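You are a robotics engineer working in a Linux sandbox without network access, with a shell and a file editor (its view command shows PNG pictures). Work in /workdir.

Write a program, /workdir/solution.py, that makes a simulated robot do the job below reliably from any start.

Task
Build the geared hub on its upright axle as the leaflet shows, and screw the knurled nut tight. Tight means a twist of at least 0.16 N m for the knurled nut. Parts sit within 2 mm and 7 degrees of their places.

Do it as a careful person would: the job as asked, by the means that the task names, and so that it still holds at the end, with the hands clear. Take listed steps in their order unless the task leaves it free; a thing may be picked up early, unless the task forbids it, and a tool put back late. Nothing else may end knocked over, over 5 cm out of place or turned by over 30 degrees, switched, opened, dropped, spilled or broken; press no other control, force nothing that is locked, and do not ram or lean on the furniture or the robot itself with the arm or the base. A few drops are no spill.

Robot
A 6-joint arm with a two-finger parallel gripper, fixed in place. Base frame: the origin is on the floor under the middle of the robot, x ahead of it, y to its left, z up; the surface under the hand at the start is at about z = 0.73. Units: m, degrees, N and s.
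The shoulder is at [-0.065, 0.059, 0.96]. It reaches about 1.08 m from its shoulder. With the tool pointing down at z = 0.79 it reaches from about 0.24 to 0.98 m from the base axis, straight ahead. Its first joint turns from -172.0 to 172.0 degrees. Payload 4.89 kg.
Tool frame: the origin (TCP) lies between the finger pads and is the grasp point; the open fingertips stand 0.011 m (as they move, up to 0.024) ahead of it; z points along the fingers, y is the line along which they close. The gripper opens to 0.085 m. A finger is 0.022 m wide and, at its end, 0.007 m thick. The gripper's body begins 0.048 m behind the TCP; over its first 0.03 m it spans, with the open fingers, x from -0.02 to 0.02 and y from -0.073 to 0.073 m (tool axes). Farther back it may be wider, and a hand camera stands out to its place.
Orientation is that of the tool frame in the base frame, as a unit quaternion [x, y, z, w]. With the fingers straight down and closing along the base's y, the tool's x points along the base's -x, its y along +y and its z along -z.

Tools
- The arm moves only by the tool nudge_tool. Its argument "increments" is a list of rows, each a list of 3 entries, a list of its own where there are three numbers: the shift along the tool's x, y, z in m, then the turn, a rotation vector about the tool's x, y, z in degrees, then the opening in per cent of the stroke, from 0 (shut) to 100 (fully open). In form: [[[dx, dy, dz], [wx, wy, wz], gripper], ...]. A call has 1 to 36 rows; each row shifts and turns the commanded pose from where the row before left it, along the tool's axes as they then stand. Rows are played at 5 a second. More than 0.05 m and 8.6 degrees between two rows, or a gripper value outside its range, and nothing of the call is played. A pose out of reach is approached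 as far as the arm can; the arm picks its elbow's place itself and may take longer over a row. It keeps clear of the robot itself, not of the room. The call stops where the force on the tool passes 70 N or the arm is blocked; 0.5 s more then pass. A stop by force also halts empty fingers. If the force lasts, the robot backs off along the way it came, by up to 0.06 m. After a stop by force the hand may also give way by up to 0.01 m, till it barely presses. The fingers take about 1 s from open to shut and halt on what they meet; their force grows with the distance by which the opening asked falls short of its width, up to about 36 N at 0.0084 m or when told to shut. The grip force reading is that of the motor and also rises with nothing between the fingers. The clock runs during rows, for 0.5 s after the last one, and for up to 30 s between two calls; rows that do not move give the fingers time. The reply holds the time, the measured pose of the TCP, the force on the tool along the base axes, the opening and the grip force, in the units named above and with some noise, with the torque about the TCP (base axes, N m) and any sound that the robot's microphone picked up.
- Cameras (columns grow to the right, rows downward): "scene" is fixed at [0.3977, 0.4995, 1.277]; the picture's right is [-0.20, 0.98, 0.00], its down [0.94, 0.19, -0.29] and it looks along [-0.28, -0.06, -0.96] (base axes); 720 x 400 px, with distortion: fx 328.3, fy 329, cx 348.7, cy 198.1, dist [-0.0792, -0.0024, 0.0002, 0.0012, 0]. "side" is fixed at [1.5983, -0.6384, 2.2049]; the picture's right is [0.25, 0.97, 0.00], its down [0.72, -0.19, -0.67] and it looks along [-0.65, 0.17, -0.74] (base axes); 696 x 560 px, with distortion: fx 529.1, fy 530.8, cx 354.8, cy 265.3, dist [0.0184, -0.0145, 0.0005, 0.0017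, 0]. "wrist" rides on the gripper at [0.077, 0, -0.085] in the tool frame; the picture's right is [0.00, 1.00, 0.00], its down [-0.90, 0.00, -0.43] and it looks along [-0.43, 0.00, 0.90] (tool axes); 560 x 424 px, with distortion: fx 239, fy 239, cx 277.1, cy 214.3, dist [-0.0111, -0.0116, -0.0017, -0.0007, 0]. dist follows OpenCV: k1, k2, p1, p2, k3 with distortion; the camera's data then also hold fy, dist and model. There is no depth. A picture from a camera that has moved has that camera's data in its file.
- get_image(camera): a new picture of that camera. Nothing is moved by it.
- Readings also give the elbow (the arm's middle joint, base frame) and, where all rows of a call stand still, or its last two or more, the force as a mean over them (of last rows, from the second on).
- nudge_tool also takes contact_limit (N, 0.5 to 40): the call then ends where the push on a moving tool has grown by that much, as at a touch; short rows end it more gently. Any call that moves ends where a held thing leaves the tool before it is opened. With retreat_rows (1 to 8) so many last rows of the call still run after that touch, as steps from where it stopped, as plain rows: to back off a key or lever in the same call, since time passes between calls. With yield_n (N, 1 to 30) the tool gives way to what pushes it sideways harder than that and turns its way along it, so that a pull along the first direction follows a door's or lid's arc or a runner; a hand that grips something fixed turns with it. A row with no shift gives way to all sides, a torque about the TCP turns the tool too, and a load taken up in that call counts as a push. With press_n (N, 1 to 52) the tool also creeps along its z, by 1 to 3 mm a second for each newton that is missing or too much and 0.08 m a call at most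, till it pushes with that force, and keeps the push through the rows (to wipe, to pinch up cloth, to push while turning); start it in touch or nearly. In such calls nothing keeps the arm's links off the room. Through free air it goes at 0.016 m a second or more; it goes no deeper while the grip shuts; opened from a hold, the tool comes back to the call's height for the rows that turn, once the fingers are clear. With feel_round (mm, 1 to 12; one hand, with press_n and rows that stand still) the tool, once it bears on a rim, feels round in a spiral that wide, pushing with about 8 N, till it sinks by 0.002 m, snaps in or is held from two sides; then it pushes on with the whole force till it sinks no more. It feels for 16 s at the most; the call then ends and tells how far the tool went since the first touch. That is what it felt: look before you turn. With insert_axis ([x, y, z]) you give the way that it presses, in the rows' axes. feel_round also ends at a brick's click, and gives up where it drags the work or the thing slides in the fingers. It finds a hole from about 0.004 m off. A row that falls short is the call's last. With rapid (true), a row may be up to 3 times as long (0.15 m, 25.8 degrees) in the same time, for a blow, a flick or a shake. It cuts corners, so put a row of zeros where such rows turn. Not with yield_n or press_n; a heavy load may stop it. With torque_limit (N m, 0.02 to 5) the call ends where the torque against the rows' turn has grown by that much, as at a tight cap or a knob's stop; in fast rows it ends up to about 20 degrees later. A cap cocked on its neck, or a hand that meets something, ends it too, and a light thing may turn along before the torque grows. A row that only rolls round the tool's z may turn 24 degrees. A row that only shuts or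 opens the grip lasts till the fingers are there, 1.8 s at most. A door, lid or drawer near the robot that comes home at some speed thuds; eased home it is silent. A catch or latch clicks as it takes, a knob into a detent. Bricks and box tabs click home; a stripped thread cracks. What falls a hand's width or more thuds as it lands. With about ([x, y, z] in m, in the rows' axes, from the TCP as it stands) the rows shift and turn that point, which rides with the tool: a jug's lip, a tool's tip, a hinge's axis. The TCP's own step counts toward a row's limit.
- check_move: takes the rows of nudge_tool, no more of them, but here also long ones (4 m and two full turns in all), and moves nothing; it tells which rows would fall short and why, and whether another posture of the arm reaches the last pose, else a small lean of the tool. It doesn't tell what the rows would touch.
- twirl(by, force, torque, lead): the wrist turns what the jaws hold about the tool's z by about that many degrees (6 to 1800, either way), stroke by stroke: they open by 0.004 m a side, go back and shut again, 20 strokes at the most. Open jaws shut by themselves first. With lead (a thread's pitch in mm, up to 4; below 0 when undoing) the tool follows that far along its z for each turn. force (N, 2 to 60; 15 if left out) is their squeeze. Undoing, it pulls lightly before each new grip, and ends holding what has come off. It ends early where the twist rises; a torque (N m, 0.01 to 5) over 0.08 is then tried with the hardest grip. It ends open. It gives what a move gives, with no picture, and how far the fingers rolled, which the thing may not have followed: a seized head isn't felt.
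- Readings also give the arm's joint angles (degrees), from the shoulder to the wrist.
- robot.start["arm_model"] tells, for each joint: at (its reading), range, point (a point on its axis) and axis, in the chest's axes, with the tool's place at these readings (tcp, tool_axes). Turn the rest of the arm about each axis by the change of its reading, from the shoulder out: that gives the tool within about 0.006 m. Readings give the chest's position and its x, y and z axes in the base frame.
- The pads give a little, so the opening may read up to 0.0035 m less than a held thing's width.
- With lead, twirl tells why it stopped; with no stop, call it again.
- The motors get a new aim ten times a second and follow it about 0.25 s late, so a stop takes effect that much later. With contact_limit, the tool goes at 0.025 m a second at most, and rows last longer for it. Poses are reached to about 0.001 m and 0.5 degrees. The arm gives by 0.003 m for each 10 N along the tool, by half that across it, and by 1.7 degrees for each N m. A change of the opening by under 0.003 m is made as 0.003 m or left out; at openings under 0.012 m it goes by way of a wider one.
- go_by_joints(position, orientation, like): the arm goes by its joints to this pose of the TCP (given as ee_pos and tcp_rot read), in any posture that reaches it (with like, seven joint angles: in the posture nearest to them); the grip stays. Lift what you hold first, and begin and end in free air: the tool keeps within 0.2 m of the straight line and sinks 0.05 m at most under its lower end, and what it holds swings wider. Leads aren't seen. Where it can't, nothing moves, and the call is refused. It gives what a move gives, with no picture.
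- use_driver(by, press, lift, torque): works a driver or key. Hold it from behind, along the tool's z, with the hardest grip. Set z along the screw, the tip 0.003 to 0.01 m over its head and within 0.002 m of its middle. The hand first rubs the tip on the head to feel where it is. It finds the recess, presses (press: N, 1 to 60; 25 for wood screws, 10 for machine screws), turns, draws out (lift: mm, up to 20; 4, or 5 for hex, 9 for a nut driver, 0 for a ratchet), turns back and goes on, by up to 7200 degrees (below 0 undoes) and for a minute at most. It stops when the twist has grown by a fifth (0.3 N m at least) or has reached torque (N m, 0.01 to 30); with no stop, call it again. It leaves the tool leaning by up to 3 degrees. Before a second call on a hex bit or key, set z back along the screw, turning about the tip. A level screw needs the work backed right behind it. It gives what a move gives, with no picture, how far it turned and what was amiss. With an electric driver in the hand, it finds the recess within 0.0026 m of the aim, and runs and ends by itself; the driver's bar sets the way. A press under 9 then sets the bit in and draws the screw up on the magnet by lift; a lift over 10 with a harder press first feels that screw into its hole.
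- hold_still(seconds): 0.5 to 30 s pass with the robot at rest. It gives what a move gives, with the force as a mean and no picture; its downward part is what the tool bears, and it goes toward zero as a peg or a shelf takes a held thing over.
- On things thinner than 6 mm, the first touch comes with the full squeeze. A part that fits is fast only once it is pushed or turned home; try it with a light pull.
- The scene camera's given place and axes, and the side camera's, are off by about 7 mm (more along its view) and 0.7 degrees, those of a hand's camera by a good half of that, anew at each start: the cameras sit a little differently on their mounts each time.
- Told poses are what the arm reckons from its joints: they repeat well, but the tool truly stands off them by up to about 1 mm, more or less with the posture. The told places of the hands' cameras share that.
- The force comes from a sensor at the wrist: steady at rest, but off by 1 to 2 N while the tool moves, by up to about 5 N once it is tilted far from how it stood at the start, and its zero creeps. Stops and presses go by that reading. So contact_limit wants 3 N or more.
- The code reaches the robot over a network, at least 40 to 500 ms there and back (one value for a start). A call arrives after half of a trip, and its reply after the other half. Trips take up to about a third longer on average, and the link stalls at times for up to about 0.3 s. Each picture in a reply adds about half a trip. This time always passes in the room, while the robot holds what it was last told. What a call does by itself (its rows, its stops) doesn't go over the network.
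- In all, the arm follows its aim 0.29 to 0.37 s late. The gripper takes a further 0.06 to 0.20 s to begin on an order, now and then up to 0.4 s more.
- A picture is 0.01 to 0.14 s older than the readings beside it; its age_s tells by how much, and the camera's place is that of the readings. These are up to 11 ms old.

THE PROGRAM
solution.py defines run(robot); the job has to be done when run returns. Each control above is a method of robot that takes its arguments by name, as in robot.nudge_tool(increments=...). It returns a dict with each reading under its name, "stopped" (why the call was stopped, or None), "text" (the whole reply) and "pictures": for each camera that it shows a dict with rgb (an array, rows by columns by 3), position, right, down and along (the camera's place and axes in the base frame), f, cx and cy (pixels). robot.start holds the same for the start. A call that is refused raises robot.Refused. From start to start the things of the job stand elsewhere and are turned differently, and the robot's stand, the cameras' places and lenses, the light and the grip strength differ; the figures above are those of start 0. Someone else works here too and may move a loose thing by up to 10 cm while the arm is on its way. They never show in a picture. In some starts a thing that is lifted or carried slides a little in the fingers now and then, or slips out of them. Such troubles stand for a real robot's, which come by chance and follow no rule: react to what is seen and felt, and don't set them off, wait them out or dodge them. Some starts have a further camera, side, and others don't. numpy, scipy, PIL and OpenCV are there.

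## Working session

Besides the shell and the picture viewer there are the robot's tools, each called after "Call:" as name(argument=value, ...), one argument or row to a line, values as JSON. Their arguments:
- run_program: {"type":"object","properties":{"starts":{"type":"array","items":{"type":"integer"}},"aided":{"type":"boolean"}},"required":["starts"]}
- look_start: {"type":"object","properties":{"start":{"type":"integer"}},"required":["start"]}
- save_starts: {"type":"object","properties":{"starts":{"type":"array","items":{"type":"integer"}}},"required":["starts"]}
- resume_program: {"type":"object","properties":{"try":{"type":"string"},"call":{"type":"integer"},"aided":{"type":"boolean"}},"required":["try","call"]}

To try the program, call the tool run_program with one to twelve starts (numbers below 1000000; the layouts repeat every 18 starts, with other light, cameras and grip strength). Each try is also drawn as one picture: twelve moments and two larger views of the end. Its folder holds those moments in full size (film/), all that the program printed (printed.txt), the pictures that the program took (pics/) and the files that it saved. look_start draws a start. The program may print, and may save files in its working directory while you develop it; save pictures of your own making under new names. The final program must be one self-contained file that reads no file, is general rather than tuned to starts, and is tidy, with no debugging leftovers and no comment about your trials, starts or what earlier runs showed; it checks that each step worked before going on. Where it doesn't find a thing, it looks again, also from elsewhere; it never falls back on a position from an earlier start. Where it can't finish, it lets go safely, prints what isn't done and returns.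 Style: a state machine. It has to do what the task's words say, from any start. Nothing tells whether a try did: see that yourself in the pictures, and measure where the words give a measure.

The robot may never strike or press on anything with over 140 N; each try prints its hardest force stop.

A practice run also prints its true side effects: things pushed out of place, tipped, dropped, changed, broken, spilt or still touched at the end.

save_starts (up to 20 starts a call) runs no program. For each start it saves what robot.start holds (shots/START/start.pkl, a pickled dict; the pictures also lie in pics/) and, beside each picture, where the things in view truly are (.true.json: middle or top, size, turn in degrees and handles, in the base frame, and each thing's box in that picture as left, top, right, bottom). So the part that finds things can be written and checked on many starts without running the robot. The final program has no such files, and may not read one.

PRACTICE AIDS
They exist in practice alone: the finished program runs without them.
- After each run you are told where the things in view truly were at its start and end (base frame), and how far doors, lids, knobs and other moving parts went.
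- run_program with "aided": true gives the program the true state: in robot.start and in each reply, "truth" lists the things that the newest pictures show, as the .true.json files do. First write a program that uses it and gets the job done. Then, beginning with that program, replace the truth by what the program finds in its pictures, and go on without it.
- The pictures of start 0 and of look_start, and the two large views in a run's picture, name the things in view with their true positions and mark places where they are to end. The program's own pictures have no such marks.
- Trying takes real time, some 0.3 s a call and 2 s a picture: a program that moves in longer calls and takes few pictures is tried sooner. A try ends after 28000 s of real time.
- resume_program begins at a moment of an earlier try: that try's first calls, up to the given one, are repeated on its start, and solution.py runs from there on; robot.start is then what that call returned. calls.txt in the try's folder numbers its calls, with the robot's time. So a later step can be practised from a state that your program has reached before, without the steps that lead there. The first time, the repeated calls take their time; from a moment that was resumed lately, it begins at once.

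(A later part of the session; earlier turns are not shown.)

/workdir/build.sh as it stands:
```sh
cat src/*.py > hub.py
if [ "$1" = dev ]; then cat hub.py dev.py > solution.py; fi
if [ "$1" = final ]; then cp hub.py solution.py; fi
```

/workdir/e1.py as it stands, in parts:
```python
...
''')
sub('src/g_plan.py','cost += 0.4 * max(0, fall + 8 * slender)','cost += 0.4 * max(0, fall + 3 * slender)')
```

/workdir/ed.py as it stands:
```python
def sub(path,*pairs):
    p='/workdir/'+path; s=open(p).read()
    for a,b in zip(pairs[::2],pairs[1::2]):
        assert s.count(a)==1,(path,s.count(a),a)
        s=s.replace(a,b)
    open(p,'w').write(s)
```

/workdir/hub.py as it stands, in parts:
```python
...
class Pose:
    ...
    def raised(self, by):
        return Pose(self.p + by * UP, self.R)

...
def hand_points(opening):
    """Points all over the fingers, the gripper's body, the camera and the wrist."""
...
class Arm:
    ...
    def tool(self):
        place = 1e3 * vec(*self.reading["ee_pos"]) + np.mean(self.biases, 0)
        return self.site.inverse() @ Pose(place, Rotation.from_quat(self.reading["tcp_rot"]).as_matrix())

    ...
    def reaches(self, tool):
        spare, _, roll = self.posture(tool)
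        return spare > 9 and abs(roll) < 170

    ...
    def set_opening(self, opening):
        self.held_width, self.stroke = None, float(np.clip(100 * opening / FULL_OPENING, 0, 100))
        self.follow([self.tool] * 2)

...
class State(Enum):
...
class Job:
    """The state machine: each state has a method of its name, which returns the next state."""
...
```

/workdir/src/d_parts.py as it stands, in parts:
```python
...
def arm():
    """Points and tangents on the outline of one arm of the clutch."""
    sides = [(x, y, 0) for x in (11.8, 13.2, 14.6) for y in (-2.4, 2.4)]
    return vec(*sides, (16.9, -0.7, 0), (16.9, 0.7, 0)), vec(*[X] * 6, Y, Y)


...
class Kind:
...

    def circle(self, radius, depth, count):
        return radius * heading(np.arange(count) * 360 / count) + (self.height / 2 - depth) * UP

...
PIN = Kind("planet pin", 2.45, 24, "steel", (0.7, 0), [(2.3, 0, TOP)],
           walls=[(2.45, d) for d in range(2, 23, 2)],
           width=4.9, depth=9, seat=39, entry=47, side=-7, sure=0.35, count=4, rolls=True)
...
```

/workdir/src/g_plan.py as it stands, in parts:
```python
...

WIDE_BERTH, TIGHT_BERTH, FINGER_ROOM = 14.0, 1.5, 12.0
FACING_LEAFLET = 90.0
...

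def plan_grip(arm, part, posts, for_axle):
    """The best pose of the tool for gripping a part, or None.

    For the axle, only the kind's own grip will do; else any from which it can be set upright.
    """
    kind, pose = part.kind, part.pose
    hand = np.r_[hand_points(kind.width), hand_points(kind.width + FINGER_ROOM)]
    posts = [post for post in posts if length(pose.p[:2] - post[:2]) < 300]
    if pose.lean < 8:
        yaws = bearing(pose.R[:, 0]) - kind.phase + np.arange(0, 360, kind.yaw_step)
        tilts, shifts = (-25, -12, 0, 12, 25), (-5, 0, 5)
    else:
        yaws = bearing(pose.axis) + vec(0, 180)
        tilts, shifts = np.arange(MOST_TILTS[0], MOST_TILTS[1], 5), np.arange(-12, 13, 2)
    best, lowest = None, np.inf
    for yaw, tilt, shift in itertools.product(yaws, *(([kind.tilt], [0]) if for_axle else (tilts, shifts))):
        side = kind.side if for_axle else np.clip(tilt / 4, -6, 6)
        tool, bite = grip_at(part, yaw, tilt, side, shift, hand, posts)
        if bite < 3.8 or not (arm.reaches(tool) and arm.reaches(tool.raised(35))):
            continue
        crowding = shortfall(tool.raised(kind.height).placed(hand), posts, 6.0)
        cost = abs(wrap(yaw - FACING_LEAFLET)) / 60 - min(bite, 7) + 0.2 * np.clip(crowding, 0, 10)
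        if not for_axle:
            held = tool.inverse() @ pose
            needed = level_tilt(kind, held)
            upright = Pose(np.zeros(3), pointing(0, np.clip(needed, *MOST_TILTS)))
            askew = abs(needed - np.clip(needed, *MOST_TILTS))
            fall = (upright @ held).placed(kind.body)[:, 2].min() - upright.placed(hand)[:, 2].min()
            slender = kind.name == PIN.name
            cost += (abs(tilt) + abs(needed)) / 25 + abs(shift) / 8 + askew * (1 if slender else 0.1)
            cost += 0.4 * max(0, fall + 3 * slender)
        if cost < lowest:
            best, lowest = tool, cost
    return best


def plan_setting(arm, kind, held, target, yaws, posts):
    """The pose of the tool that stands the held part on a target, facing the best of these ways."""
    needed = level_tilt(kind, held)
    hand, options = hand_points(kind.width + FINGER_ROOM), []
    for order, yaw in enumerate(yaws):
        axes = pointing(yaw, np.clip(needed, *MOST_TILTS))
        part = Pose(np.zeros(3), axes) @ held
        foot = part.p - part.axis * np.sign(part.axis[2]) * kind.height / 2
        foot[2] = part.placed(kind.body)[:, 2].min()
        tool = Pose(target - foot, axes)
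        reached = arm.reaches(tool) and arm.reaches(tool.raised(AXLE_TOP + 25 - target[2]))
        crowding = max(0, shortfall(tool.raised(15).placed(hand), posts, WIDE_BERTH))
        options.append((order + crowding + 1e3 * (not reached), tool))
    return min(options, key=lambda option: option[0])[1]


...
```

```bash
cd /workdir && cat src/h_job.py
```

```text
# ---------------------------------------------------------------------------- the job

STEPS = [(kind, slot) for kind in LEAFLET for slot in range(kind.count)]
TELLING_ORDER = [SHELL, RED, BLUE, CAGE, RING, PLATE, COVER, NUT, SLEEVE, CLUTCH, GEAR, PIN_IN_HOLDER, PIN]
AXLE = [(0, 0, SHAFT_RADIUS, AXLE_TOP), (0, 0, SUN_RADIUS, SUN_TOP)]
BASE_LEVEL, SEAT_PLAY = 755.0, 1.4
FIT_FORCE, PRESS_FORCES, PRESS_TILT, NUT_TWIST = 11.0, (45.0, 56.0), -30.0, 0.24
PECKS = [Pose(size * heading(angle), rotation(twist * UP)) for size, angle, twist in
         ((0, 0, 0), (0, 0, 3), (1, 0, -3), (1, 180, 6), (1, 90, -6), (1, 270, 0), (1.8, 45, 0),
          (1.8, 225, 0), (1.8, 135, 0), (1.8, 315, 0))]


class State(Enum):
    FIND_FIXTURE = auto()
    CALIBRATE = auto()
    SURVEY = auto()
    SEARCH_NEARBY = auto()
    LOCATE = auto()
    GRASP = auto()
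    SET_DOWN = auto()
    CARRY = auto()
    INSERT = auto()
    PRESS = auto()
    TIGHTEN = auto()
    VERIFY = auto()
    AFTER_DROP = auto()
    BACK_OFF = auto()
    FINISH = auto()
    DONE = auto()


MOST_VISITS = {State.SURVEY: 4, State.LOCATE: 30, State.SEARCH_NEARBY: 12, State.GRASP: 14}


class Job:
    """The state machine: each state has a method of its name, which returns the next state."""

    def __init__(self, robot):
        self.arm, self.refused = Arm(robot), robot.Refused
        self.built, self.loose, self.doubted, self.stands, self.holders = [], [], [], [], []
        self.carrier = Pose(np.zeros(3))
        self.part = self.held = self.last_seen = None
        self.visits = Counter()
        self.fixture_known = self.on_axle = self.felt_seat = self.missed = self.tight = False

    def advance(self, state):
        self.visits[state] += 1
        if self.visits[state] > MOST_VISITS.get(state, 8):
            print(f"Giving up: no progress in state {state.name}.")
            return State.FINISH
        try:
            return getattr(self, state.name.lower())()
        except Dropped:
            return State.AFTER_DROP
        except (Blocked, self.refused) as trouble:
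            print(f"A move failed: {trouble}")
            return State.BACK_OFF

    # ---- what is known

    @property
    def kind(self):
        return STEPS[len(self.built)][0]

    @property
    def seat(self):
        kind, slot = STEPS[len(self.built)]
        spin = bearing(self.carrier.R[:, 0])
        place = (kind.seat + kind.height / 2) * UP
        if kind.count > 1:
            place += self.carrier.p * [1, 1, 0] + PLANET_ORBIT * heading(spin + 90 * (slot - 1))
        return Pose(place, rotation((kind.phase + {GEAR: 2, PLATE: 1}.get(kind, 0) * spin) * UP))

    def posts(self, without=None):
        parts = [post_of(part) for part in self.built + self.loose if part is not without]
        holders = [(*place[:2], HOLDER_RADIUS, HOLDER_TOP) for place in self.holders]
        fixed = [post for post in holders + self.stands if without is None or length(without.pose.p[:2] - post[:2]) > 5]
        return AXLE + parts + fixed

    def take_stock(self, kinds, views, area):
        """Adds to the loose parts those of these kinds that are missing and show in the views."""
        for kind in kinds:
            missing = kind.count - sum(part.kind.name == kind.name for part in self.built + self.loose)
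            found = candidates(kind, views, area, 2.0, missing + 2, self.built + self.loose) if missing else []
            for part in found:
                part.score -= 0.1 * sum(overlap(part, other) for other in self.doubted if other.kind is part.kind)
            found.sort(key=lambda part: -part.score)
            self.loose += [part for part in found[:missing] if part.score > 0.65 * kind.sure]

    # ---- moves used by several states

    def travel(self, goal):
        points = hand_points(self.arm.opening)
        if self.held is not None:
            points = np.r_[points, self.held.placed(self.kind.body)]
        floor = max([HOLDER_TOP + 15] + [post_of(part)[3] for part in self.loose])
        self.arm.follow(plan_route(self.arm, goal, points, self.posts(), floor))

    def open_wide(self):
        """Draws the hand up till there is room to open it fully."""
        if self.arm.opening < FULL_OPENING - 3:
            hand = np.r_[hand_points(self.arm.opening), hand_points(FULL_OPENING)]
            self.arm.lift(max(0, shortfall(self.arm.tool.placed(hand), self.posts(), 8.0)), 25.0)
            self.arm.set_opening(FULL_OPENING)

    def look_from(self, pose):
        self.open_wide()
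        self.travel(self.arm.within_reach(pose))
        return self.arm.look()

    def look_down(self, x, y, yaw, height):
        axes = pointing(yaw, LOOK_DOWN)
        return self.look_from(Pose(vec(x, y, height) - axes @ CAMERA.p, axes))

    def look_closely(self, point, yaw):
        turns = sorted((-40, 40), key=lambda turn: abs(wrap(yaw + turn - yaw_and_tilt(self.arm.tool.R)[0])))
        return [self.look_from(plan_view(self.arm, point, yaw + turn, self.posts())) for turn in turns]

    def look_at_seat(self):
        seat, self.missed = self.seat, False
        yaw = np.clip(wrap(bearing(-seat.p) - 75) + 75, -50, 200) if self.kind.count > 1 else FACING_LEAFLET
        return self.look_closely(seat.p + self.kind.height / 2 * UP, yaw)

    def track_carrier(self, views):
        """Notes where the cage has turned to, as long as its places show."""
        fitted_so_far = Counter(part.kind for part in self.built)
        if fitted_so_far[CAGE] and not fitted_so_far[PLATE]:
            looks = [ON_AXLE[GEAR] if slot < fitted_so_far[GEAR] else
                     ON_AXLE[PIN] if slot < fitted_so_far[PIN] else EMPTY_HOLE for slot in range(4)]
            spin = carrier_spin(self.carrier, looks, views)
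            if abs(spin - bearing(self.carrier.R[:, 0])) > 1.5:
                self.carrier = Pose(self.carrier.p, rotation(spin * UP))

    def let_go(self):
        self.held = None
        self.arm.set_opening(self.kind.width + (7 if self.kind.count > 1 else FINGER_ROOM))

    # ---- states: finding things

    def find_fixture(self):
        """Sweeps the hand round the robot, first towards where the scene camera looks."""
        arm, site = self.arm, None
        if self.visits[State.FIND_FIXTURE] == 1:
            site = find_base(arm.first_view, BASE_LEVEL)
        arm.set_opening(FULL_OPENING)
        arm.site = Pose(np.zeros(3))
        start = bearing(arm.tool.p)
        side = 1 if wrap(bearing(arm.scene_aim(BASE_LEVEL)) - start) > 0 else -1
        for tilt, turn in itertools.product((20, -10), (0, 35, -35, 70, -70)):
            if site is None:
                for yaw in np.linspace(bearing(arm.tool.p), start + side * turn, 2 + abs(turn) // 30)[1:]:
                    arm.move(Pose(570 * heading(yaw) + (BASE_LEVEL + 300) * UP, pointing(yaw, tilt)))
                site = find_base(arm.look(), BASE_LEVEL)
        if site is None:
            print("The axle's base plate was not found.")
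            return State.FINISH
        arm.site = site
        return State.CALIBRATE

    def calibrate(self):
        arm, views = self.arm, []
        for yaw, tilt, height in ((90, 0, 210), (135, -20, 150), (180, 0, 100), (90, 25, 105),
                                  (0, 0, 100), (-60, 0, 100), (0, -25, 150)):
            arm.move(arm.within_reach(Pose(height * UP, pointing(yaw, tilt))))
            views.append(arm.look())
            if len(views) in (1, 7):
                shift, slip, match = calibrate(views)
                if match < 0.5 or length(arm.tool.p[:2]) > 80:
                    arm.move(Pose(250 * UP, pointing(FACING_LEAFLET)))
                    return State.FIND_FIXTURE
                arm.site, arm.mount = arm.site @ shift, arm.mount @ slip
                for view in views:
                    view.tool, view.mount = shift.inverse() @ view.tool, arm.mount
        self.fixture_known = True
        return State.SURVEY

    def survey(self):
        again = (self.visits[State.SURVEY] - 1) % 3
        lines, height = ((-165, 40), (-120, 90), (-200, -30))[again], 268 - 15 * again
        places = list(itertools.product((-20, 140, 295), lines[:1])) + list(itertools.product((295, 140, -20), lines[1:]))
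        views = [self.look_down(side * (x + 25 * again), y, 90 + 90 * side, height)
                 for side in (-1, 1) for x, y in places]
        self.loose = []
        self.take_stock(TELLING_ORDER, views, WORK_AREA)
        return State.LOCATE

    def search_nearby(self):
        x, y, _ = np.clip(self.last_seen, [-380, -170, 0], [420, 110, 0])
        views = [self.look_down(x + 45 * side, min(y + dy, 90), 90 + 40 * side, 235)
                 for side, dy in ((-1, 0), (-1, -70), (1, -70), (1, 40))]
        area = np.clip(self.last_seen[:2] + vec(-150, 150)[:, None], *WORK_AREA)
        self.take_stock([kind for kind in TELLING_ORDER if kind.name == self.kind.name], views, area)
        return State.LOCATE

    def locate(self):
        if self.missed:
            self.track_carrier(self.look_at_seat())
        guesses = [part for part in self.loose if part.kind.name == self.kind.name]
        if not guesses:
            return State.SURVEY
        guess = max(guesses, key=lambda part: part.score)
        yaw = bearing(-guess.pose.axis) if 10 < guess.pose.lean < 75 else FACING_LEAFLET
        yaw += (0, 55, -55)[sum(overlap(guess, other) for other in self.doubted) % 3]
        views = self.look_closely(guess.pose.p + guess.kind.height / 2 * UP, yaw)
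        self.loose.remove(guess)
        found = candidates(guess.kind, views, (guess.pose.p - 14, guess.pose.p + 14), 1.0, 2, self.built + self.loose)
        if not found or found[0].score < self.kind.sure:
            self.doubted.append(guess)
            self.last_seen = guess.pose.p
            searched = self.visits[State.SEARCH_NEARBY] > 2 * self.visits[State.SURVEY] + 1
            return State.LOCATE if searched else State.SEARCH_NEARBY
        self.part = fitted(found[0], views)
        self.loose.append(self.part)
        return State.GRASP

    # ---- states: handling the part

    def close_on(self, grip):
        """Brings the open fingers down to a grip and shuts them. True if they hold the part."""
        if self.arm.settle(grip):
            if self.kind is PIN and self.part.pose.lean > 75:
                self.arm.sink_to(grip.p[2] - 4, 3.5)
                self.arm.lift(0.5)
            self.arm.grip()
            if abs(self.arm.opening - self.kind.width) < 1.1:
                return True
            self.let_go()
        self.arm.lift(30)
        return False

    def grasp(self):
        arm, part, kind = self.arm, self.part, self.part.kind
        posts = self.posts(without=part)
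        grip = plan_grip(arm, part, posts, True) if part.pose.lean < 8 else None
        direct = grip is not None
        grip = grip if direct else plan_grip(arm, part, posts, False)
        if grip is None:
            self.loose.remove(part)
            self.doubted.append(part)
            return State.VERIFY if self.on_axle else State.LOCATE
        self.travel(grip.raised(30))
        arm.set_opening(kind.width + FINGER_ROOM)
        view = arm.look()
        seen = climb(kind, part.pose, [view], vec(1, 1, 0, 0, 0, 0))
        look_again = State.VERIFY if self.on_axle else State.LOCATE
        moved = length(seen.pose.p - part.pose.p) > (2.5 if direct else 4.0)
        if not self.on_axle and (moved or seen.score < 0.5 * kind.sure):
            return look_again
        if kind is PIN_IN_HOLDER:
            self.holders += [part.pose.p] * all(length(part.pose.p - place) > 8 for place in self.holders)
        if not self.close_on(grip):
            return look_again
        self.held = arm.tool.inverse() @ part.pose
        self.held.p[1] = 0.0
        self.loose.remove(part)
        if self.on_axle and kind is NUT:
            return State.TIGHTEN
        rise = part.pose.p[2] - kind.height / 2 - ground(part.pose.p)
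        if kind.on_stand and abs(rise - STAND_TOP) < 3:
            self.stands.append((*part.pose.p[:2], kind.radius, STAND_TOP + 3))
        self.on_axle = False
        arm.lift(25, 10.0)
        return State.CARRY if direct else State.SET_DOWN

    def set_down(self):
        arm, kind, posts = self.arm, self.kind, self.posts()
        spot, yaw = plan_spot(arm, arm.tool.p, posts), yaw_and_tilt(arm.tool.R)[0]
        goal = plan_setting(arm, kind, self.held, spot, yaw + vec(0, 45, -45, 90, -90, 135, -135, 180), posts)
        self.travel(goal.raised(22))
        arm.settle(goal.raised(11))
        arm.sink_to(goal.p[2] - (0.3 if kind is PIN else 3))
        self.let_go()
        self.loose.append(Part(kind, Pose(spot + kind.height / 2 * UP), 1.0))
        arm.lift(30)
        return State.LOCATE

    def tool_for(self, seat):
        """The pose of the tool with the held part on a seat."""
        kind = self.kind
        if kind.count > 1:
            yaws = bearing(-self.seat.p) + vec(0, 6, -6, 12, -12)
        else:
            upright = pointing(0, level_tilt(kind, self.held)) @ self.held.R
            yaws = np.arange(0, 360, 360 / kind.fold if kind.fold else 15)
            yaws = yaws + bool(kind.fold) * (bearing(seat.R[:, 0]) - bearing(upright[:, 0]))
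            yaws = sorted(yaws, key=lambda yaw: abs(wrap(yaw - FACING_LEAFLET)))
        return plan_setting(self.arm, kind, self.held, seat.p - kind.height / 2 * UP, yaws, [])

    def carry(self):
        kind = self.kind
        self.travel(self.tool_for(self.seat).raised(AXLE_TOP + 10 - kind.seat))
        slide, score = slide_in_hand(kind, self.held, self.arm.look())
        askew = kind is not PIN and (abs(slide) > 1.8 or score < 0.22)
        return State.SET_DOWN if askew and self.visits[State.CARRY] < 4 else State.INSERT

    def insert(self):
        arm, kind, goal = self.arm, self.kind, self.tool_for(self.seat)
        home, entry = goal.p[2] + kind.release, goal.p[2] + kind.entry - kind.seat
        for peck in PECKS:
            aim = Pose(self.seat.p + peck.p, peck.R) @ Pose(goal.p - self.seat.p, goal.R)
            if arm.settle(aim.raised(entry + 2 - goal.p[2])):
                arm.sink_to(home - 3)
            if arm.tool.p[2] > entry + 4:
                break
            if kind.press or arm.tool.p[2] > home + SEAT_PLAY:
                arm.bear_down(home - 6 * bool(kind.press), FIT_FORCE)
            self.felt_seat = abs(arm.tool.p[2] - goal.p[2]) < SEAT_PLAY
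            if arm.tool.p[2] < max(home + SEAT_PLAY, entry - 3):
                self.on_axle = True
                if kind is NUT:
                    return State.TIGHTEN
                self.let_go()
                return State.PRESS if kind.press else State.VERIFY
        arm.move(goal.raised(AXLE_TOP + 10 - kind.seat), 10.0)
        self.missed = kind in (PIN, GEAR, PLATE)
        return State.SET_DOWN

    def press(self):
        """Flat fingertips start a bearing straight; a tilted hand goes on where the axle is too long."""
        arm, kind = self.arm, self.kind
        force = PRESS_FORCES[self.visits[State.PRESS] > 1]
        for tilt in (0, PRESS_TILT) if kind.tilt else (0,):
            heel = vec(PAD_HALF * np.sign(tilt), 0, fingertip(kind.press))
            goals = [Pose((kind.seat + kind.height) * UP - axes @ heel, axes)
                     for axes in pointing(FACING_LEAFLET + vec(0, 45, -45, 90, -90), np.full(5, tilt))]
            goal = next((goal for goal in goals if arm.reaches(goal.raised(60))), goals[0])
            lowest = max(goal.p[2] - 2, 0 if tilt else AXLE_TOP - PALM + 3.5)
            arm.move(goal.raised(kind.release + 16), 15.0)
            arm.set_opening(kind.press)
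            if arm.settle(goal.raised(kind.release + 4)):
                arm.sink_to(lowest)
            arm.bear_down(lowest, force)
            self.felt_seat = abs(arm.tool.p[2] - goal.p[2]) < SEAT_PLAY
            arm.lift(12)
        return State.VERIFY

    def tighten(self):
        arm, self.held = self.arm, None
        if self.tight:
            arm.twirl(by=-720, lead=-1)
        for _ in range(6):
            self.tight = "rose to the torque" in arm.twirl(by=1800, lead=1, torque=NUT_TWIST)
            if arm.reading["stopped"] or self.tight:
                break
        return State.VERIFY

    def verify(self):
        """Looks whether the part is on its seat. Less proof will do where the hand has felt it there."""
        kind, seat, felt = self.kind, self.seat, self.felt_seat
        self.loose = [part for part in self.loose if length(part.pose.p[:2]) > PLANET_ORBIT + 4]
        views, self.felt_seat = self.look_at_seat(), False
        part = search_over(kind, seat, views)
        if part.score < (0.2 if felt else kind.sure):
            self.on_axle, self.last_seen = False, seat.p
            return State.SEARCH_NEARBY
        high = kind.count == 1 and part.pose.p[2] - seat.p[2] > SEAT_PLAY + 0.6 * felt
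        if high and kind.press:
            return State.PRESS
        if high or (kind is NUT and not self.tight):
            self.part = Part(kind, Pose(part.pose.p, rotation(bearing(part.pose.R[:, 0]) * UP)), part.score)
            self.loose.append(self.part)
            return State.GRASP
        self.built.append(Part(kind, seat))
        if kind is CAGE:
            self.carrier = Pose(part.pose.p, rotation(wrap(bearing(part.pose.R[:, 0]), 90) * UP))
        self.track_carrier(views)
        self.on_axle = False
        self.visits.clear()
        print(f"The {kind.name} is in place.")
        return State.LOCATE if len(self.built) < len(STEPS) else State.FINISH

    # ---- states: trouble and the end

    def after_drop(self):
        print(f"The {self.kind.name} slipped out of the fingers.")
        self.held, self.last_seen = None, self.arm.tool.p
        self.on_axle, self.felt_seat = length(self.last_seen[:2]) < 45, False
        self.open_wide()
        return State.VERIFY if self.on_axle else State.SEARCH_NEARBY

    def back_off(self):
        self.arm.lift(30)
        if not self.fixture_known:
            return State.FIND_FIXTURE
        if self.held is not None:
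            return State.SET_DOWN
        return State.VERIFY if self.on_axle else State.LOCATE

    def finish(self):
        arm = self.arm
        try:
            if self.held is not None:
                self.set_down()
            if self.fixture_known:
                self.open_wide()
                self.travel(Pose(vec(0, -130, 220), pointing(FACING_LEAFLET)))
        except (Dropped, Blocked, self.refused):
            print("The hand could not go to its rest.")
        left = Counter(kind.name for kind, _ in STEPS[len(self.built):])
        if left:
            print("Not fitted: " + ", ".join(f"{count} x {name}" for name, count in left.items()) + ".")
        print("The hub is built and its nut is tight." if not left else "The nut is not tight.")
        return State.DONE


def run(robot):
    job, state = Job(robot), State.FIND_FIXTURE
    while state is not State.DONE:
        state = job.advance(state)
```

```bash
cd /workdir && cat dev.py && cat t_n.py t_job.py && cat tl.py && cat mkres.py && cat lg.sh && cat ed.py; ls runs | tail -30; nproc; free -m
```

```text
# ============================================================================ DEV ONLY
import pickle, time, traceback
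np.set_printoptions(precision=2, suppress=True, linewidth=220)
LOG = open('log.txt', 'w')
DEV = dict(n=0, truth={}, job=None, views=0, state='')
def log(*a):
    print(*a, file=LOG); LOG.flush()
def r2(x): return np.round(np.asarray(x, float), 2).tolist()
def spin_of(pose): return round(float(bearing(pose.R[:, 0])), 1)
def show(part): return '%s %s lean %.1f spin %.1f score %.2f' % (part.kind.name, r2(part.pose.p), part.pose.lean, spin_of(part.pose), part.score)
def truth_near(name, p):
    job = DEV['job']; T = [t for t in DEV.get('now') or [] if t['name'] == name]
    if not T: return ''
    inv = job.arm.site.inverse()
    t = min(T, key=lambda t: length(inv.placed(1e3 * vec(*t['centre'])[None])[0] - p))
    return 'TRUE %s tilt %s yaw %.0f' % (np.round(inv.placed(1e3 * vec(*t['centre'])[None])[0], 1).tolist(), t['tilt'], t['yaw'] - bearing(job.arm.site.R[:, 0]))
class Spy:
    def __init__(s, robot): s.r = robot; s.start = robot.start; s.Refused = robot.Refused
    def __getattr__(s, name):
        def call(**kw):
            r = getattr(s.r, name)(**kw); DEV['n'] += 1
            if name == 'get_image':
                DEV['now'] = r.get('truth'); DEV['pic'] = r['pictures']['wrist']; return r
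            arm = DEV['job'].arm; arm.reading = r; t = arm.tool
            extra = [l for l in r['text'].split('\n') if not any(l.startswith(k) for k in ('clock', 'ee_pos', 'tcp_rot', 'force', 'mean force', 'moment', 'gripper_', 'joint', 'elbow', 'chest'))]
            extra = ' '.join(extra).replace("the force on the tool changed by as much as was asked; the commanded pose now lies on the row's line, as far along as the tool got", 'TOUCH')
            log('      #%d t%.0f %s%s' % (DEV['n'], r['clock'], 'r%d' % len(kw['increments']) if 'increments' in kw else name, ''.join(' %s=%s' % (k[:5], v) for k, v in kw.items() if k not in ('increments', 'insert_axis'))), r2(t.p), np.round(yaw_and_tilt(t.R), 1).tolist(), 'w%.1f' % arm.opening, 'F', np.round(arm.site.R.T @ r['force'], 1).tolist(), 'Mz', r['moment'][2], extra)
            return r
        return call
_look = Arm.look
def look(self):
    v = _look(self); job = DEV['job']; DEV['views'] += 1; v.n = DEV['views']
    pic = dict(DEV['pic']); pic['rgb'] = cv2.imencode('.png', np.asarray(pic['rgb'])[..., ::-1])[1]
    pickle.dump(dict(pic=pic, tool=(v.tool.p, v.tool.R), mount=(v.mount.p, v.mount.R), site=(self.site.p, self.site.R), opening=self.opening, truth=DEV.get('now'), state=DEV['state'], step=len(job.built), held=None if job.held is None else (job.held.p, job.held.R), call=DEV['n']), open('v%03d.pkl' % v.n, 'wb'))
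    log('      view', v.n)
    return v
Arm.look = look
_advance = Job.advance
def advance(self, state):
    DEV['job'] = self; DEV['state'] = state.name; t0 = time.process_time()
    log('%s step %d %s call %d' % (state.name, len(self.built), self.kind.name if len(self.built) < len(STEPS) else '', DEV['n']))
    pickle.dump({k: v for k, v in flat(self).items()}, open('s%04d_%s.pkl' % (DEV['n'], state.name), 'wb'))
    try: nxt = _advance(self, state)
    except Exception:
        log(traceback.format_exc()); print(traceback.format_exc()); return State.DONE
    if state is State.AFTER_DROP: log('  dropped at', r2(self.last_seen))
    if state is State.SEARCH_NEARBY: log('  truth', truth_near(self.kind.name, self.last_seen))
    if state is State.CALIBRATE: log('  site', r2(self.arm.site.p), spin_of(self.arm.site), 'mount', r2(self.arm.mount.p - CAMERA.p))
    if state in (State.SURVEY, State.SEARCH_NEARBY):
        for p in self.loose:
            if state is State.SURVEY or p.kind.name == self.kind.name: log('  loose', show(p))
    if state is State.LOCATE and nxt is State.GRASP: log('  located', show(self.part), truth_near(self.kind.name, self.part.pose.p))
    if self.held is not None and state is State.GRASP: log('  held', r2(self.held.p), 'level tilt %.1f' % level_tilt(self.kind, self.held))
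    log('  cpu %.1f' % (time.process_time() - t0))
    return nxt
Job.advance = advance
KINDS = dict(zip('RED CAGE PIN GEAR PLATE RING CLUTCH SHELL BLUE COVER SLEEVE NUT PIH'.split(), LEAFLET + [PIN_IN_HOLDER]))
def pack(x):
    if isinstance(x, Part): return ('Part', [k for k, v in KINDS.items() if v is x.kind][0], pack(x.pose), x.score)
    if isinstance(x, Pose): return ('Pose', x.p, x.R)
    if isinstance(x, list): return [pack(y) for y in x]
    return x
def unpack(x):
    if isinstance(x, tuple) and len(x) and isinstance(x[0], str):
        return Part(KINDS[x[1]], unpack(x[2]), x[3]) if x[0] == 'Part' else Pose(x[1], x[2])
    if isinstance(x, list): return [unpack(y) for y in x]
    return x
def flat(job):
    d = {k: pack(v) for k, v in vars(job).items() if k not in ('arm', 'refused', 'close_views', 'visits', 'part')}
    d['part'] = job.loose.index(job.part) if job.part in job.loose else None
    d['arm'] = {k: pack(getattr(job.arm, k)) for k in ('site', 'mount', 'stroke', 'held_width', 'biases')}
    return d
_climb = climb
def climb(kind, pose, views, spread):
    part = _climb(kind, pose, views, spread)
    if len(views) == 1: log('  climb', r2((part.pose.p - pose.p) @ views[0].tool.R), 'score %.2f' % part.score, truth_near(kind.name, pose.p))
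    return part
_slide = slide_in_hand
def slide_in_hand(kind, held, view):
    r = _slide(kind, held, view); log('  slide', r2(r), 'at', np.round((view.tool @ held).p, 1).tolist(), truth_near(kind.name, (view.tool @ held).p)); return r
_spin = carrier_spin
def carrier_spin(carrier, looks, views):
    r = _spin(carrier, looks, views); log('  carrier %.1f' % r, truth_near(CAGE.name, vec(0, 0, 40))); return r
_search_over = search_over
def search_over(kind, seat, views):
    part = _search_over(kind, seat, views)
    log('  over', show(part), 'off', r2(part.pose.p - seat.p), truth_near(kind.name, seat.p))
    return part
_calibrate = calibrate
def calibrate(views):
    r = _calibrate(views); log('  calib', r2(r[0].p), r2(r[1].p), '%.2f' % r[2]); return r
RESUME = None
def run(robot):
    spy = Spy(robot)
    if RESUME:
        spy.start = dict(robot.start); spy.start.update(robot.hold_still(seconds=0.5)); spy.start['pictures'] = robot.get_image(camera='wrist')['pictures']
        spy.start.setdefault('arm_model', dict(point=[[-0.065, 0.059, 0.0]]))
    job, state = Job(spy), State.FIND_FIXTURE
    if RESUME:
        d, state = RESUME[0], State[RESUME[1]]; DEV['n'] = RESUME[2]
        for k, v in d.pop('arm').items(): setattr(job.arm, k, unpack(v))
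        for k, v in d.items(): setattr(job, k, unpack(v))
        job.part = None if job.part is None else job.loose[job.part]
    while state is not State.DONE:
        state = job.advance(state)
from t_job import *
run='029_start9'
for call,n in ((430,79),(469,85),(565,None)):
    job=job_at(run,call,'GRASP')
    n=[k for k,s,_ in index(run) if s=='LOCATE' and ld(f'runs/{run}/v{k:03d}.pkl')['call']==call][0]-1
    V=[rv(run,n),rv(run,n+1)]; p=job.part.pose.p
    c=candidates(PIN,V,(p-14,p+14),1.0,2)[0]; f=fitted(c,V); print(f.pose.p,f.pose.lean,bearing(f.pose.axis),c.score,[t for t in V[0].truth if t[2]==90 and 'pin' in t[0]])
    posts=job.posts(without=job.part); print([np.round(q,1) for q in posts if length(p[:2]-q[:2])<80])
    g=plan_grip(job.arm,f,posts,False)
    if g: held=g.inverse()@f.pose; print('grip',g.p,yaw_and_tilt(g.R),held.p,level_tilt(PIN,held))
    else: print(None)
from tl import *
exec(open('dev.py').read().split('KINDS = ')[1].split('def flat')[0].join(['KINDS = ','']))
class R: Refused=KeyError
def job_at(run,call,state):
    r=R(); r.start=ld('shots/%d/start.pkl'%(int(run.split('start')[1])%18)); job=Job(r); d=ld(f'runs/{run}/s{call:04d}_{state}.pkl')
    for k,v in d.pop('arm').items(): setattr(job.arm,k,unpack(v))
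    for k,v in d.items(): setattr(job,k,unpack(v))
    job.part=None if job.part is None else job.loose[job.part]
    return job
# test helpers
from hub import *
import hub, pickle, glob, os, time, sys
from util import montage, ld
np.set_printoptions(precision=2,suppress=True,linewidth=220)
def toolpose(c,mode='mix'):
    R=Rotation.from_quat(c['tcp_rot']).as_matrix(); p=np.array(c['ee_pos'])*1e3
    u,_,vt=np.linalg.svd(np.column_stack([c['right'],c['down'],c['along']])); C=u@vt
    if mode=='ee': return Pose(p,R)
    if mode=='mix': return Pose(p,C@CAMERA.R.T)
    return Pose(np.array(c['position'])*1e3,C)@CAMERA.inverse()
def mk(c,site=None,mount=CAMERA,mode='cam'):
    t=toolpose(c,mode); return View(c,t if site is None else site.inverse()@t,mount,c['w']*1e3)
CAL=pickle.load(open('cal.pkl','rb')) if os.path.exists('cal.pkl') else {}
def dv(s,n):
    site,mount=CAL[s]; c=ld(f'data/{s}/{n}.pkl'); v=mk(c,site,mount); v.rgb=c['rgb']; return v
def local(s,t):
    d=ld(f'data/{s}/items.pkl'); return rotation(-d['yaw']*UP)@(np.array(t['centre'])-d['O'])*1e3-742*UP
def rectify(v,pose,half,size=300,z=0,gamma=.7):
    g=np.linspace(-half,half,size); x,y=np.meshgrid(g,-g)
    px=v.project(pose.placed(np.stack([x,y,0*x+z],-1).reshape(-1,3))).reshape(size,size,2)
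    im=v.sample(np.ascontiguousarray(v.rgb[...,::-1]),px,cv2.INTER_CUBIC); return (255*(im/255.)**gamma).astype('u1')
def truths(s):
    d=ld(f'data/{s}/items.pkl'); out=[]
    for t in d['truth']:
        if any(k in t['name'] for k in('bearing','planet','cage plate','gear ring','clutch','hub shell','dust cover','sleeve','knurled')) and t['centre'][2]>.7:
            out.append((t['name'],local(s,t),t['yaw']-d['yaw'],t['tilt']))
    return out
def allviews(s,pre='hles'):
    return {os.path.basename(f)[:-4]:dv(s,os.path.basename(f)[:-4]) for f in sorted(glob.glob(f'data/{s}/[{pre}]*.pkl'))}
KIND={k.name:k for k in getattr(hub,'LEAFLET',[])}
def draw(v,kind,pose,half=40,size=300,marked=True,text=''):
    px,n,vis=kind.edges(pose,v,marked); c=v.project(pose.p); s=size/(2*half)
    M=np.array([[s,0,size/2-s*c[0]],[0,s,size/2-s*c[1]]]); im=cv2.warpAffine(np.ascontiguousarray(v.rgb[...,::-1]),M,(size,size),flags=cv2.INTER_CUBIC)
    im=(255*(im/255.)**.75).astype('u1')
    for q,o in zip(px[vis],v.shows(px)[vis]): cv2.circle(im,tuple(((q*s+M[:,2])*8).round().astype(int).tolist()),8,(0,255,0) if o else (0,0,255),-1,cv2.LINE_AA,3)
    cv2.putText(im,text,(2,12),0,.45,(0,0,255),1); return im
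def rv(run,n):
    d=ld(f'runs/{run}/v{n:03d}.pkl'); pic=dict(d['pic']); pic['rgb']=cv2.imdecode(pic['rgb'],1)[...,::-1].copy()
    v=View(pic,Pose(*d['tool']),Pose(*d['mount']),d['opening']); v.rgb=pic['rgb']; v.d=d; v.site=Pose(*d['site'])
    v.held=None if d['held'] is None else Pose(*d['held']); v.state=d['state']; v.step=d['step']
    v.truth=[(t['name'],v.site.inverse().placed(1e3*vec(*t['centre'])[None])[0],t['tilt'],t['yaw']-bearing(v.site.R[:,0])) for t in d['truth'] or []]
    return v
def index(run):
    out=[]
    for f in sorted(glob.glob(f'runs/{run}/v*.pkl')):
        d=ld(f); out.append((int(f[-7:-4]),d['state'],d['step']))
    return out
# mkres.py run call STATE [exp.py]: dev build that resumes a saved job state
import sys, os, pickle, base64
run, call, state = sys.argv[1], int(sys.argv[2]), sys.argv[3]
os.system('sh build.sh dev')
s = open('solution.py').read()
raw = open(f'runs/{run}/s{call:04d}_{state}.pkl', 'rb').read()
s = s.replace('RESUME = None', f"import base64\nRESUME = (pickle.loads(base64.b64decode({base64.b64encode(raw)!r})), {state!r}, {call})")
for f in sys.argv[4:]: s += '\n' + open(f).read()
open('solution.py', 'w').write(s)
# lg.sh run [from-regex] [n]: condensed log
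grep -vE '^      view|  cpu [0-4]\.|^  loose' runs/$1/log.txt | awk '!/^      #/ || /stopped|press|twirl|feel|short/' | sed 's/planet //; s/conta=5.0 //; s/stopped in row/row/; s/^      //' | awk -v pat="${2:-.}" '$0~pat{f=1} f' | head -${3:-60} | cut -c1-${4:-190}
def sub(path,*pairs):
    p='/workdir/'+path; s=open(p).read()
    for a,b in zip(pairs[::2],pairs[1::2]):
        assert s.count(a)==1,(path,s.count(a),a)
        s=s.replace(a,b)
    open(p,'w').write(s)
019_start7
020_start7
021_start0
021_start13
021_start16
021_start2
021_start7
021_start8
022_start0
023_start0
024_start0
025_start0
026_start0
027_start7
028_start0
028_start13
028_start2
028_start7
029_start1
029_start10
029_start11
029_start12
029_start15
029_start17
029_start3
029_start4
029_start5
029_start6
029_start8
029_start9
2
               total        used        free      shared  buff/cache   available
Mem:            3984         284        3782          13          81        3699
Swap:              0           0           0
```

```bash
cd /workdir && export OMP_NUM_THREADS=1 OPENBLAS_NUM_THREADS=1 && python - <<'E'
from ed import sub
sub('src/g_plan.py',
'''def plan_grip(arm, part, posts, for_axle):
    """The best pose of the tool for gripping a part, or None.

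    For the axle, only the kind's own grip will do; else any from which it can be set upright.
    """
    kind, pose = part.kind, part.pose
    hand = np.r_[hand_points(kind.width), hand_points(kind.width + FINGER_ROOM)]
''','''def plan_grip(arm, part, posts, for_axle):
    """The best pose of the tool for gripping a part, or None.

    For the axle, only the kind's own grip will do; else any from which it can be set upright.
    """
    kind, pose = part.kind, part.pose
    hand = np.r_[hand_points(kind.width), hand_points(kind.opening)]
    slender = kind.name == PIN.name
''',
'''        if bite < 3.8 or not (arm.reaches(tool) and arm.reaches(tool.raised(35))):
''','''        if bite < (1.1 if slender else 3.8) or not (arm.reaches(tool) and arm.reaches(tool.raised(35))):
''',
'''            slender = kind.name == PIN.name
            cost +=''','''            cost +=''',
'hand_points(kind.width + FINGER_ROOM), []','hand_points(kind.opening), []',
'WIDE_BERTH, TIGHT_BERTH, FINGER_ROOM = 14.0, 1.5, 12.0','WIDE_BERTH, TIGHT_BERTH = 14.0, 1.5')
sub('src/d_parts.py',
'''    def circle(self, radius, depth, count):''','''    @property
    def opening(self):
        """The opening with which the fingers come to it and leave it."""
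        return self.width + (8 if self.count > 1 else 12)

    def circle(self, radius, depth, count):''')
sub('src/h_job.py',
'self.arm.set_opening(self.kind.width + (7 if self.kind.count > 1 else FINGER_ROOM))','self.arm.set_opening(self.kind.opening)',
'arm.set_opening(kind.width + FINGER_ROOM)','arm.set_opening(kind.opening)')
E
sh build.sh && python t_n.py; sh lg.sh 029_start9 "AFTER_DROP" 70
```

```text
[124.59 -51.97   2.5 ] 89.99999994792188 -76.45910588758994 0.5267739168290471 [('planet pin', array([124.83, -52.21,   1.77]), 90, np.float64(196.89894976954758))]
[array([176.9, -92. ,  12.8,  10. ]), array([ 124.8, -124.9,    7.6,    9. ])]
grip [120.7  -35.82  24.97] (np.float64(-256.45910588758994), np.float64(-49.999999999999986)) [-6.54  0.   27.16] 39.99999994792188
[132.36 -49.78   2.41] 89.99999988982078 -73.8020213621971 0.50560882512992 [('planet pin', array([132.61, -50.1 ,   1.77]), 90, np.float64(14.898949769547578))]
[array([176.9, -92. ,  12.8,  10. ]), array([ 124.8, -124.9,    7.6,    9. ])]
grip [127.73 -33.83  24.97] (np.float64(-253.8020213621971), np.float64(-49.999999999999986)) [-6.61 -0.   27.22] 40.00000011017923
[ 154.54 -113.9     2.45] 89.9999994585689 -90.57957833188199 0.6390692533089173 [('planet pin', array([ 155.13, -113.78,    1.77]), 90, np.float64(171.89894976954758))]
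[array([176.8, -92. ,  12.8,  10. ]), array([ 174.7, -125.1,    7.6,    9. ]), array([ 224.5, -125.1,    7.6,    9. ]), array([ 124.8, -124.9,    7.6,    9. ])]
grip [154.7  -97.6   24.13] (np.float64(89.42042166811802), np.float64(-54.99999999999997)) [-8.41 -0.   25.79] 34.99999945856891
AFTER_DROP step 1 cage call 151
  dropped at [-199.44, -146.88, 55.02]
SEARCH_NEARBY step 1 cage call 153
  truth TRUE [-199.2, -150.6, 6.8] tilt 0 yaw -95
LOCATE step 1 cage call 165
  located cage [-199.42, -150.87, 6.92] lean 0.0 spin -5.1 score 0.82 TRUE [-199.2, -150.6, 6.8] tilt 0 yaw -95
GRASP step 1 cage call 171
  climb [-0.41, -0.24, -0.19] score 0.78 TRUE [-199.2, -150.6, 6.8] tilt 0 yaw -95
  held [-6.38, 0.0, 22.95] level tilt -25.0
CARRY step 1 cage call 181
  slide [0.25, 0.66] at [0.2, -0.1, 132.2] TRUE [0.5, 0.3, 131.8] tilt 0 yaw -90
INSERT step 1 cage call 184
#189 t285 r6 [0.16, 3.87, 63.33] [-269.7, -24.9] w44.4 F [0.4, 0.3, -0.6] Mz 0.02 row 6: TOUCH
VERIFY step 1 cage call 190
  over cage [0.2, -0.3, 40.27] lean 0.5 spin 0.2 score 0.83 off [0.2, -0.3, 0.27] TRUE [0.5, 0.3, 39.8] tilt 0 yaw -89
  carrier 0.3 TRUE [0.5, 0.3, 39.8] tilt 0 yaw -89
LOCATE step 2 pin call 198
  located pin [174.69, -125.09, 11.88] lean 0.1 spin 0.0 score 0.59 TRUE [174.9, -125.1, 11.8] tilt 0 yaw -0
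GRASP step 2 pin call 204
  climb [0.24, 0.48, -0.0] score 0.50 TRUE [174.9, -125.1, 11.8] tilt 0 yaw -0
  held [-6.87, 0.0, 27.46] level tilt 0.1
CARRY step 2 pin call 214
  slide [0.25, 0.08] at [0.3, -16.5, 137.2] TRUE [0.4, -16.6, 137.8] tilt 1 yaw -0
INSERT step 2 pin call 217
#222 t333 r3 [0.21, -23.23, 78.14] [-268.9, 0.3] w4.8 F [0.6, -0.8, 0.3] Mz 0.03 row 3: TOUCH
VERIFY step 2 pin call 223
  over pin [0.24, -16.18, 51.53] lean 0.7 spin -0.0 score 0.56 off [-0.02, 0.12, 0.53] TRUE [-0.3, -15.9, 50.8] tilt 0 yaw 1
  carrier 0.4 TRUE [0.5, 0.3, 39.8] tilt 0 yaw -89
LOCATE step 3 pin call 231
  located pin [274.47, -125.09, 12.02] lean 0.0 spin 0.0 score 0.62 TRUE [275.3, -125.3, 11.8] tilt 0 yaw -0
GRASP step 3 pin call 237
  climb [0.6, -0.09, -0.0] score 0.43 TRUE [275.3, -125.3, 11.8] tilt 0 yaw -0
  held [-7.18, 0.0, 26.56] level tilt -0.3
CARRY step 3 pin call 247
  slide [-1.0, 0.15] at [16.4, 0.2, 137.9] TRUE [16.7, -0.4, 138.8] tilt 0 yaw 51
INSERT step 3 pin call 250
#255 t383 r3 [23.31, -0.21, 77.22] [-181.0, -0.4] w4.8 F [0.2, -0.5, 0.5] Mz 0.03 row 3: TOUCH
VERIFY step 3 pin call 256
  over pin [16.55, -0.32, 50.25] lean 3.1 spin 0.0 score 0.46 off [0.35, -0.08, -0.75] TRUE [16.7, -0.4, 50.8] tilt 0 yaw 50
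  carrier -0.7 TRUE [0.5, 0.3, 39.8] tilt 0 yaw -89
LOCATE step 4 pin call 264
  located pin [224.54, -125.12, 11.96] lean 0.0 spin -0.0 score 0.62 TRUE [224.4, -125.2, 11.8] tilt 0 yaw -0
GRASP step 4 pin call 270
  climb [0.36, -0.3, -0.0] score 0.40 TRUE [224.4, -125.2, 11.8] tilt 0 yaw -0
  held [-7.37, 0.0, 26.66] level tilt 0.0
CARRY step 4 pin call 280
#281 t421 r26 [99.02, -45.03, 119.32] [-11.2, 0.2] w0.0 F [0.6, -1.3, -0.8] Mz 0.01 row 15: the held thing left the tool; the commanded pose is now the measured one
AFTER_DROP step 4 pin call 281
  dropped at [99.02, -45.03, 119.32]
SEARCH_NEARBY step 4 pin call 283
  truth TRUE [125.5, -51.5, 1.8] tilt 90 yaw 215
LOCATE step 4 pin call 295
  located pin [125.98, -51.17, 2.1] lean 88.9 spin 35.7 score 0.63 TRUE [125.5, -51.5, 1.8] tilt 90 yaw 215
GRASP step 4 pin call 301
  climb [-0.55, -1.2, 0.1] score 0.60 TRUE [125.5, -51.5, 1.8] tilt 90 yaw 215
#310 t462 r2 [122.79, -46.07, 28.91] [-55.3, 9.7] w0.0 F [1.8, -1.2, 1.1] Mz 0.01 row 2: the held thing left the tool; the commanded pose is now the measured one
LOCATE step 4 pin call 313
  located pin [128.58, -49.47, 2.2] lean 89.9 spin 38.0 score 0.63 TRUE [129.1, -49.4, 1.8] tilt 90 yaw 35
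GRASP step 4 pin call 321
  climb [-1.58, 0.16, 0.28] score 0.56 TRUE [129.1, -49.4, 1.8] tilt 90 yaw 35
LOCATE step 4 pin call 332
  located pin [128.42, -48.37, 2.37] lean 87.1 spin 41.9 score 0.61 TRUE [129.8, -48.7, 1.8] tilt 90 yaw 34
GRASP step 4 pin call 340
  climb [0.24, 1.51, -0.06] score 0.42 TRUE [129.8, -48.7, 1.8] tilt 90 yaw 34
LOCATE step 4 pin call 351
  located pin [127.07, -50.28, 2.33] lean 89.7 spin 31.4 score 0.58 TRUE [127.0, -50.1, 1.8] tilt 90 yaw 210
GRASP step 4 pin call 359
  climb [-1.52, 0.42, 0.27] score 0.64 TRUE [127.0, -50.1, 1.8] tilt 90 yaw 210
LOCATE step 4 pin call 370
  located pin [125.16, -50.49, 2.32] lean 88.3 spin 28.5 score 0.53 TRUE [126.2, -50.8, 1.8] tilt 90 yaw 205
```

```bash
cd /workdir && export OMP_NUM_THREADS=1 OPENBLAS_NUM_THREADS=1 && ls runs/029_start9/s0[23]*; cat > stop.py <<'E'
_adv2 = Job.advance
def adv2(self, state):
    if len(self.built) >= STOP_AT: return State.DONE
    return _adv2(self, state)
Job.advance = adv2
E
echo "STOP_AT = 6" > stopn.py; python mkres.py 029_start9 295 LOCATE stop.py stopn.py
```

```text
runs/029_start9/s0204_GRASP.pkl
runs/029_start9/s0214_CARRY.pkl
runs/029_start9/s0217_INSERT.pkl
runs/029_start9/s0223_VERIFY.pkl
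runs/029_start9/s0231_LOCATE.pkl
runs/029_start9/s0237_GRASP.pkl
runs/029_start9/s0247_CARRY.pkl
runs/029_start9/s0250_INSERT.pkl
runs/029_start9/s0256_VERIFY.pkl
runs/029_start9/s0264_LOCATE.pkl
runs/029_start9/s0270_GRASP.pkl
runs/029_start9/s0280_CARRY.pkl
runs/029_start9/s0281_AFTER_DROP.pkl
runs/029_start9/s0283_SEARCH_NEARBY.pkl
runs/029_start9/s0295_LOCATE.pkl
runs/029_start9/s0301_GRASP.pkl
runs/029_start9/s0313_LOCATE.pkl
runs/029_start9/s0321_GRASP.pkl
runs/029_start9/s0332_LOCATE.pkl
runs/029_start9/s0340_GRASP.pkl
runs/029_start9/s0351_LOCATE.pkl
runs/029_start9/s0359_GRASP.pkl
runs/029_start9/s0370_LOCATE.pkl
runs/029_start9/s0378_GRASP.pkl
runs/029_start9/s0389_LOCATE.pkl
runs/029_start9/s0397_GRASP.pkl
```

Call:
resume_program(
  try="029_start9",
  call=295,
  aided=true,
)

```text
start 9: the program ran to its end; ended at 577 s after 96 calls; force stops 0; side effects: none; picture: runs/030_start9/film.png
truly, at the start (base frame, m): red bearing middle [0.438, 0.474, 0.753], turned -45.0 degrees; planet cage middle [0.363, 0.498, 0.749], turned -140.0 degrees; planet gear middle [0.721, 0.539, 0.747], turned -153.0 degrees; planet gear middle [0.769, 0.445, 0.747], turned -152.0 degrees; planet gear middle [0.478, 0.338, 0.738], turned 135.0 degrees; planet gear middle [0.786, 0.13, 0.747], turned 91.0 degrees; cage plate middle [0.502, 0.537, 0.753], turned -45.0 degrees; gear ring middle [0.404, 0.407, 0.75], turned -73.0 degrees; cross clutch middle [0.569, 0.605, 0.753], turned -45.0 degrees; hub shell middle [0.399, 0.762, 0.769], turned -135.0 degrees; blue bearing middle [0.838, 0.38, 0.746], turned 6.0 degrees; dust cover middle [0.774, 0.343, 0.753], turned -45.0 degrees; axle sleeve middle [0.809, 0.157, 0.746], turned -115.0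 degrees; knurled nut middle [0.672, 0.273, 0.747], turned -50.0 degrees; hub axle middle [0.612, 0.463, 0.799], turned -45.0 degrees; hub gear parts board middle [0.598, 0.449, 0.741], turned -45.0 degrees
truly, at the end (base frame, m): red bearing middle [0.612, 0.463, 0.771], turned -45.0 degrees; planet cage middle [0.612, 0.463, 0.782], turned -135.0 degrees; planet pin middle [0.6, 0.474, 0.793], turned -134.0 degrees; planet gear middle [0.721, 0.539, 0.747], turned -153.0 degrees; planet pin middle [0.601, 0.452, 0.793], turned -44.0 degrees; planet gear middle [0.769, 0.446, 0.747], turned -152.0 degrees; planet pin middle [0.623, 0.475, 0.793], turned 4.0 degrees; planet gear middle [0.478, 0.338, 0.738], turned 135.0 degrees; planet pin middle [0.623, 0.452, 0.793], turned 5.0 degrees; planet gear middle [0.786, 0.13, 0.747], turned 91.0 degrees; cage plate middle [0.502, 0.537, 0.753], turned -45.0 degrees; gear ring middle [0.404, 0.407, 0.75], turned -73.0 degrees; cross clutch middle [0.569, 0.605, 0.753], turned -45.0 degrees; hub shell middle [0.399, 0.762, 0.769], turned -135.0 degrees; blue bearing middle [0.838, 0.38, 0.746], turned 6.0 degrees; dust cover middle [0.774, 0.343, 0.753], turned -45.0 degrees
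The planet pin is in place.
The planet pin is in place.
```

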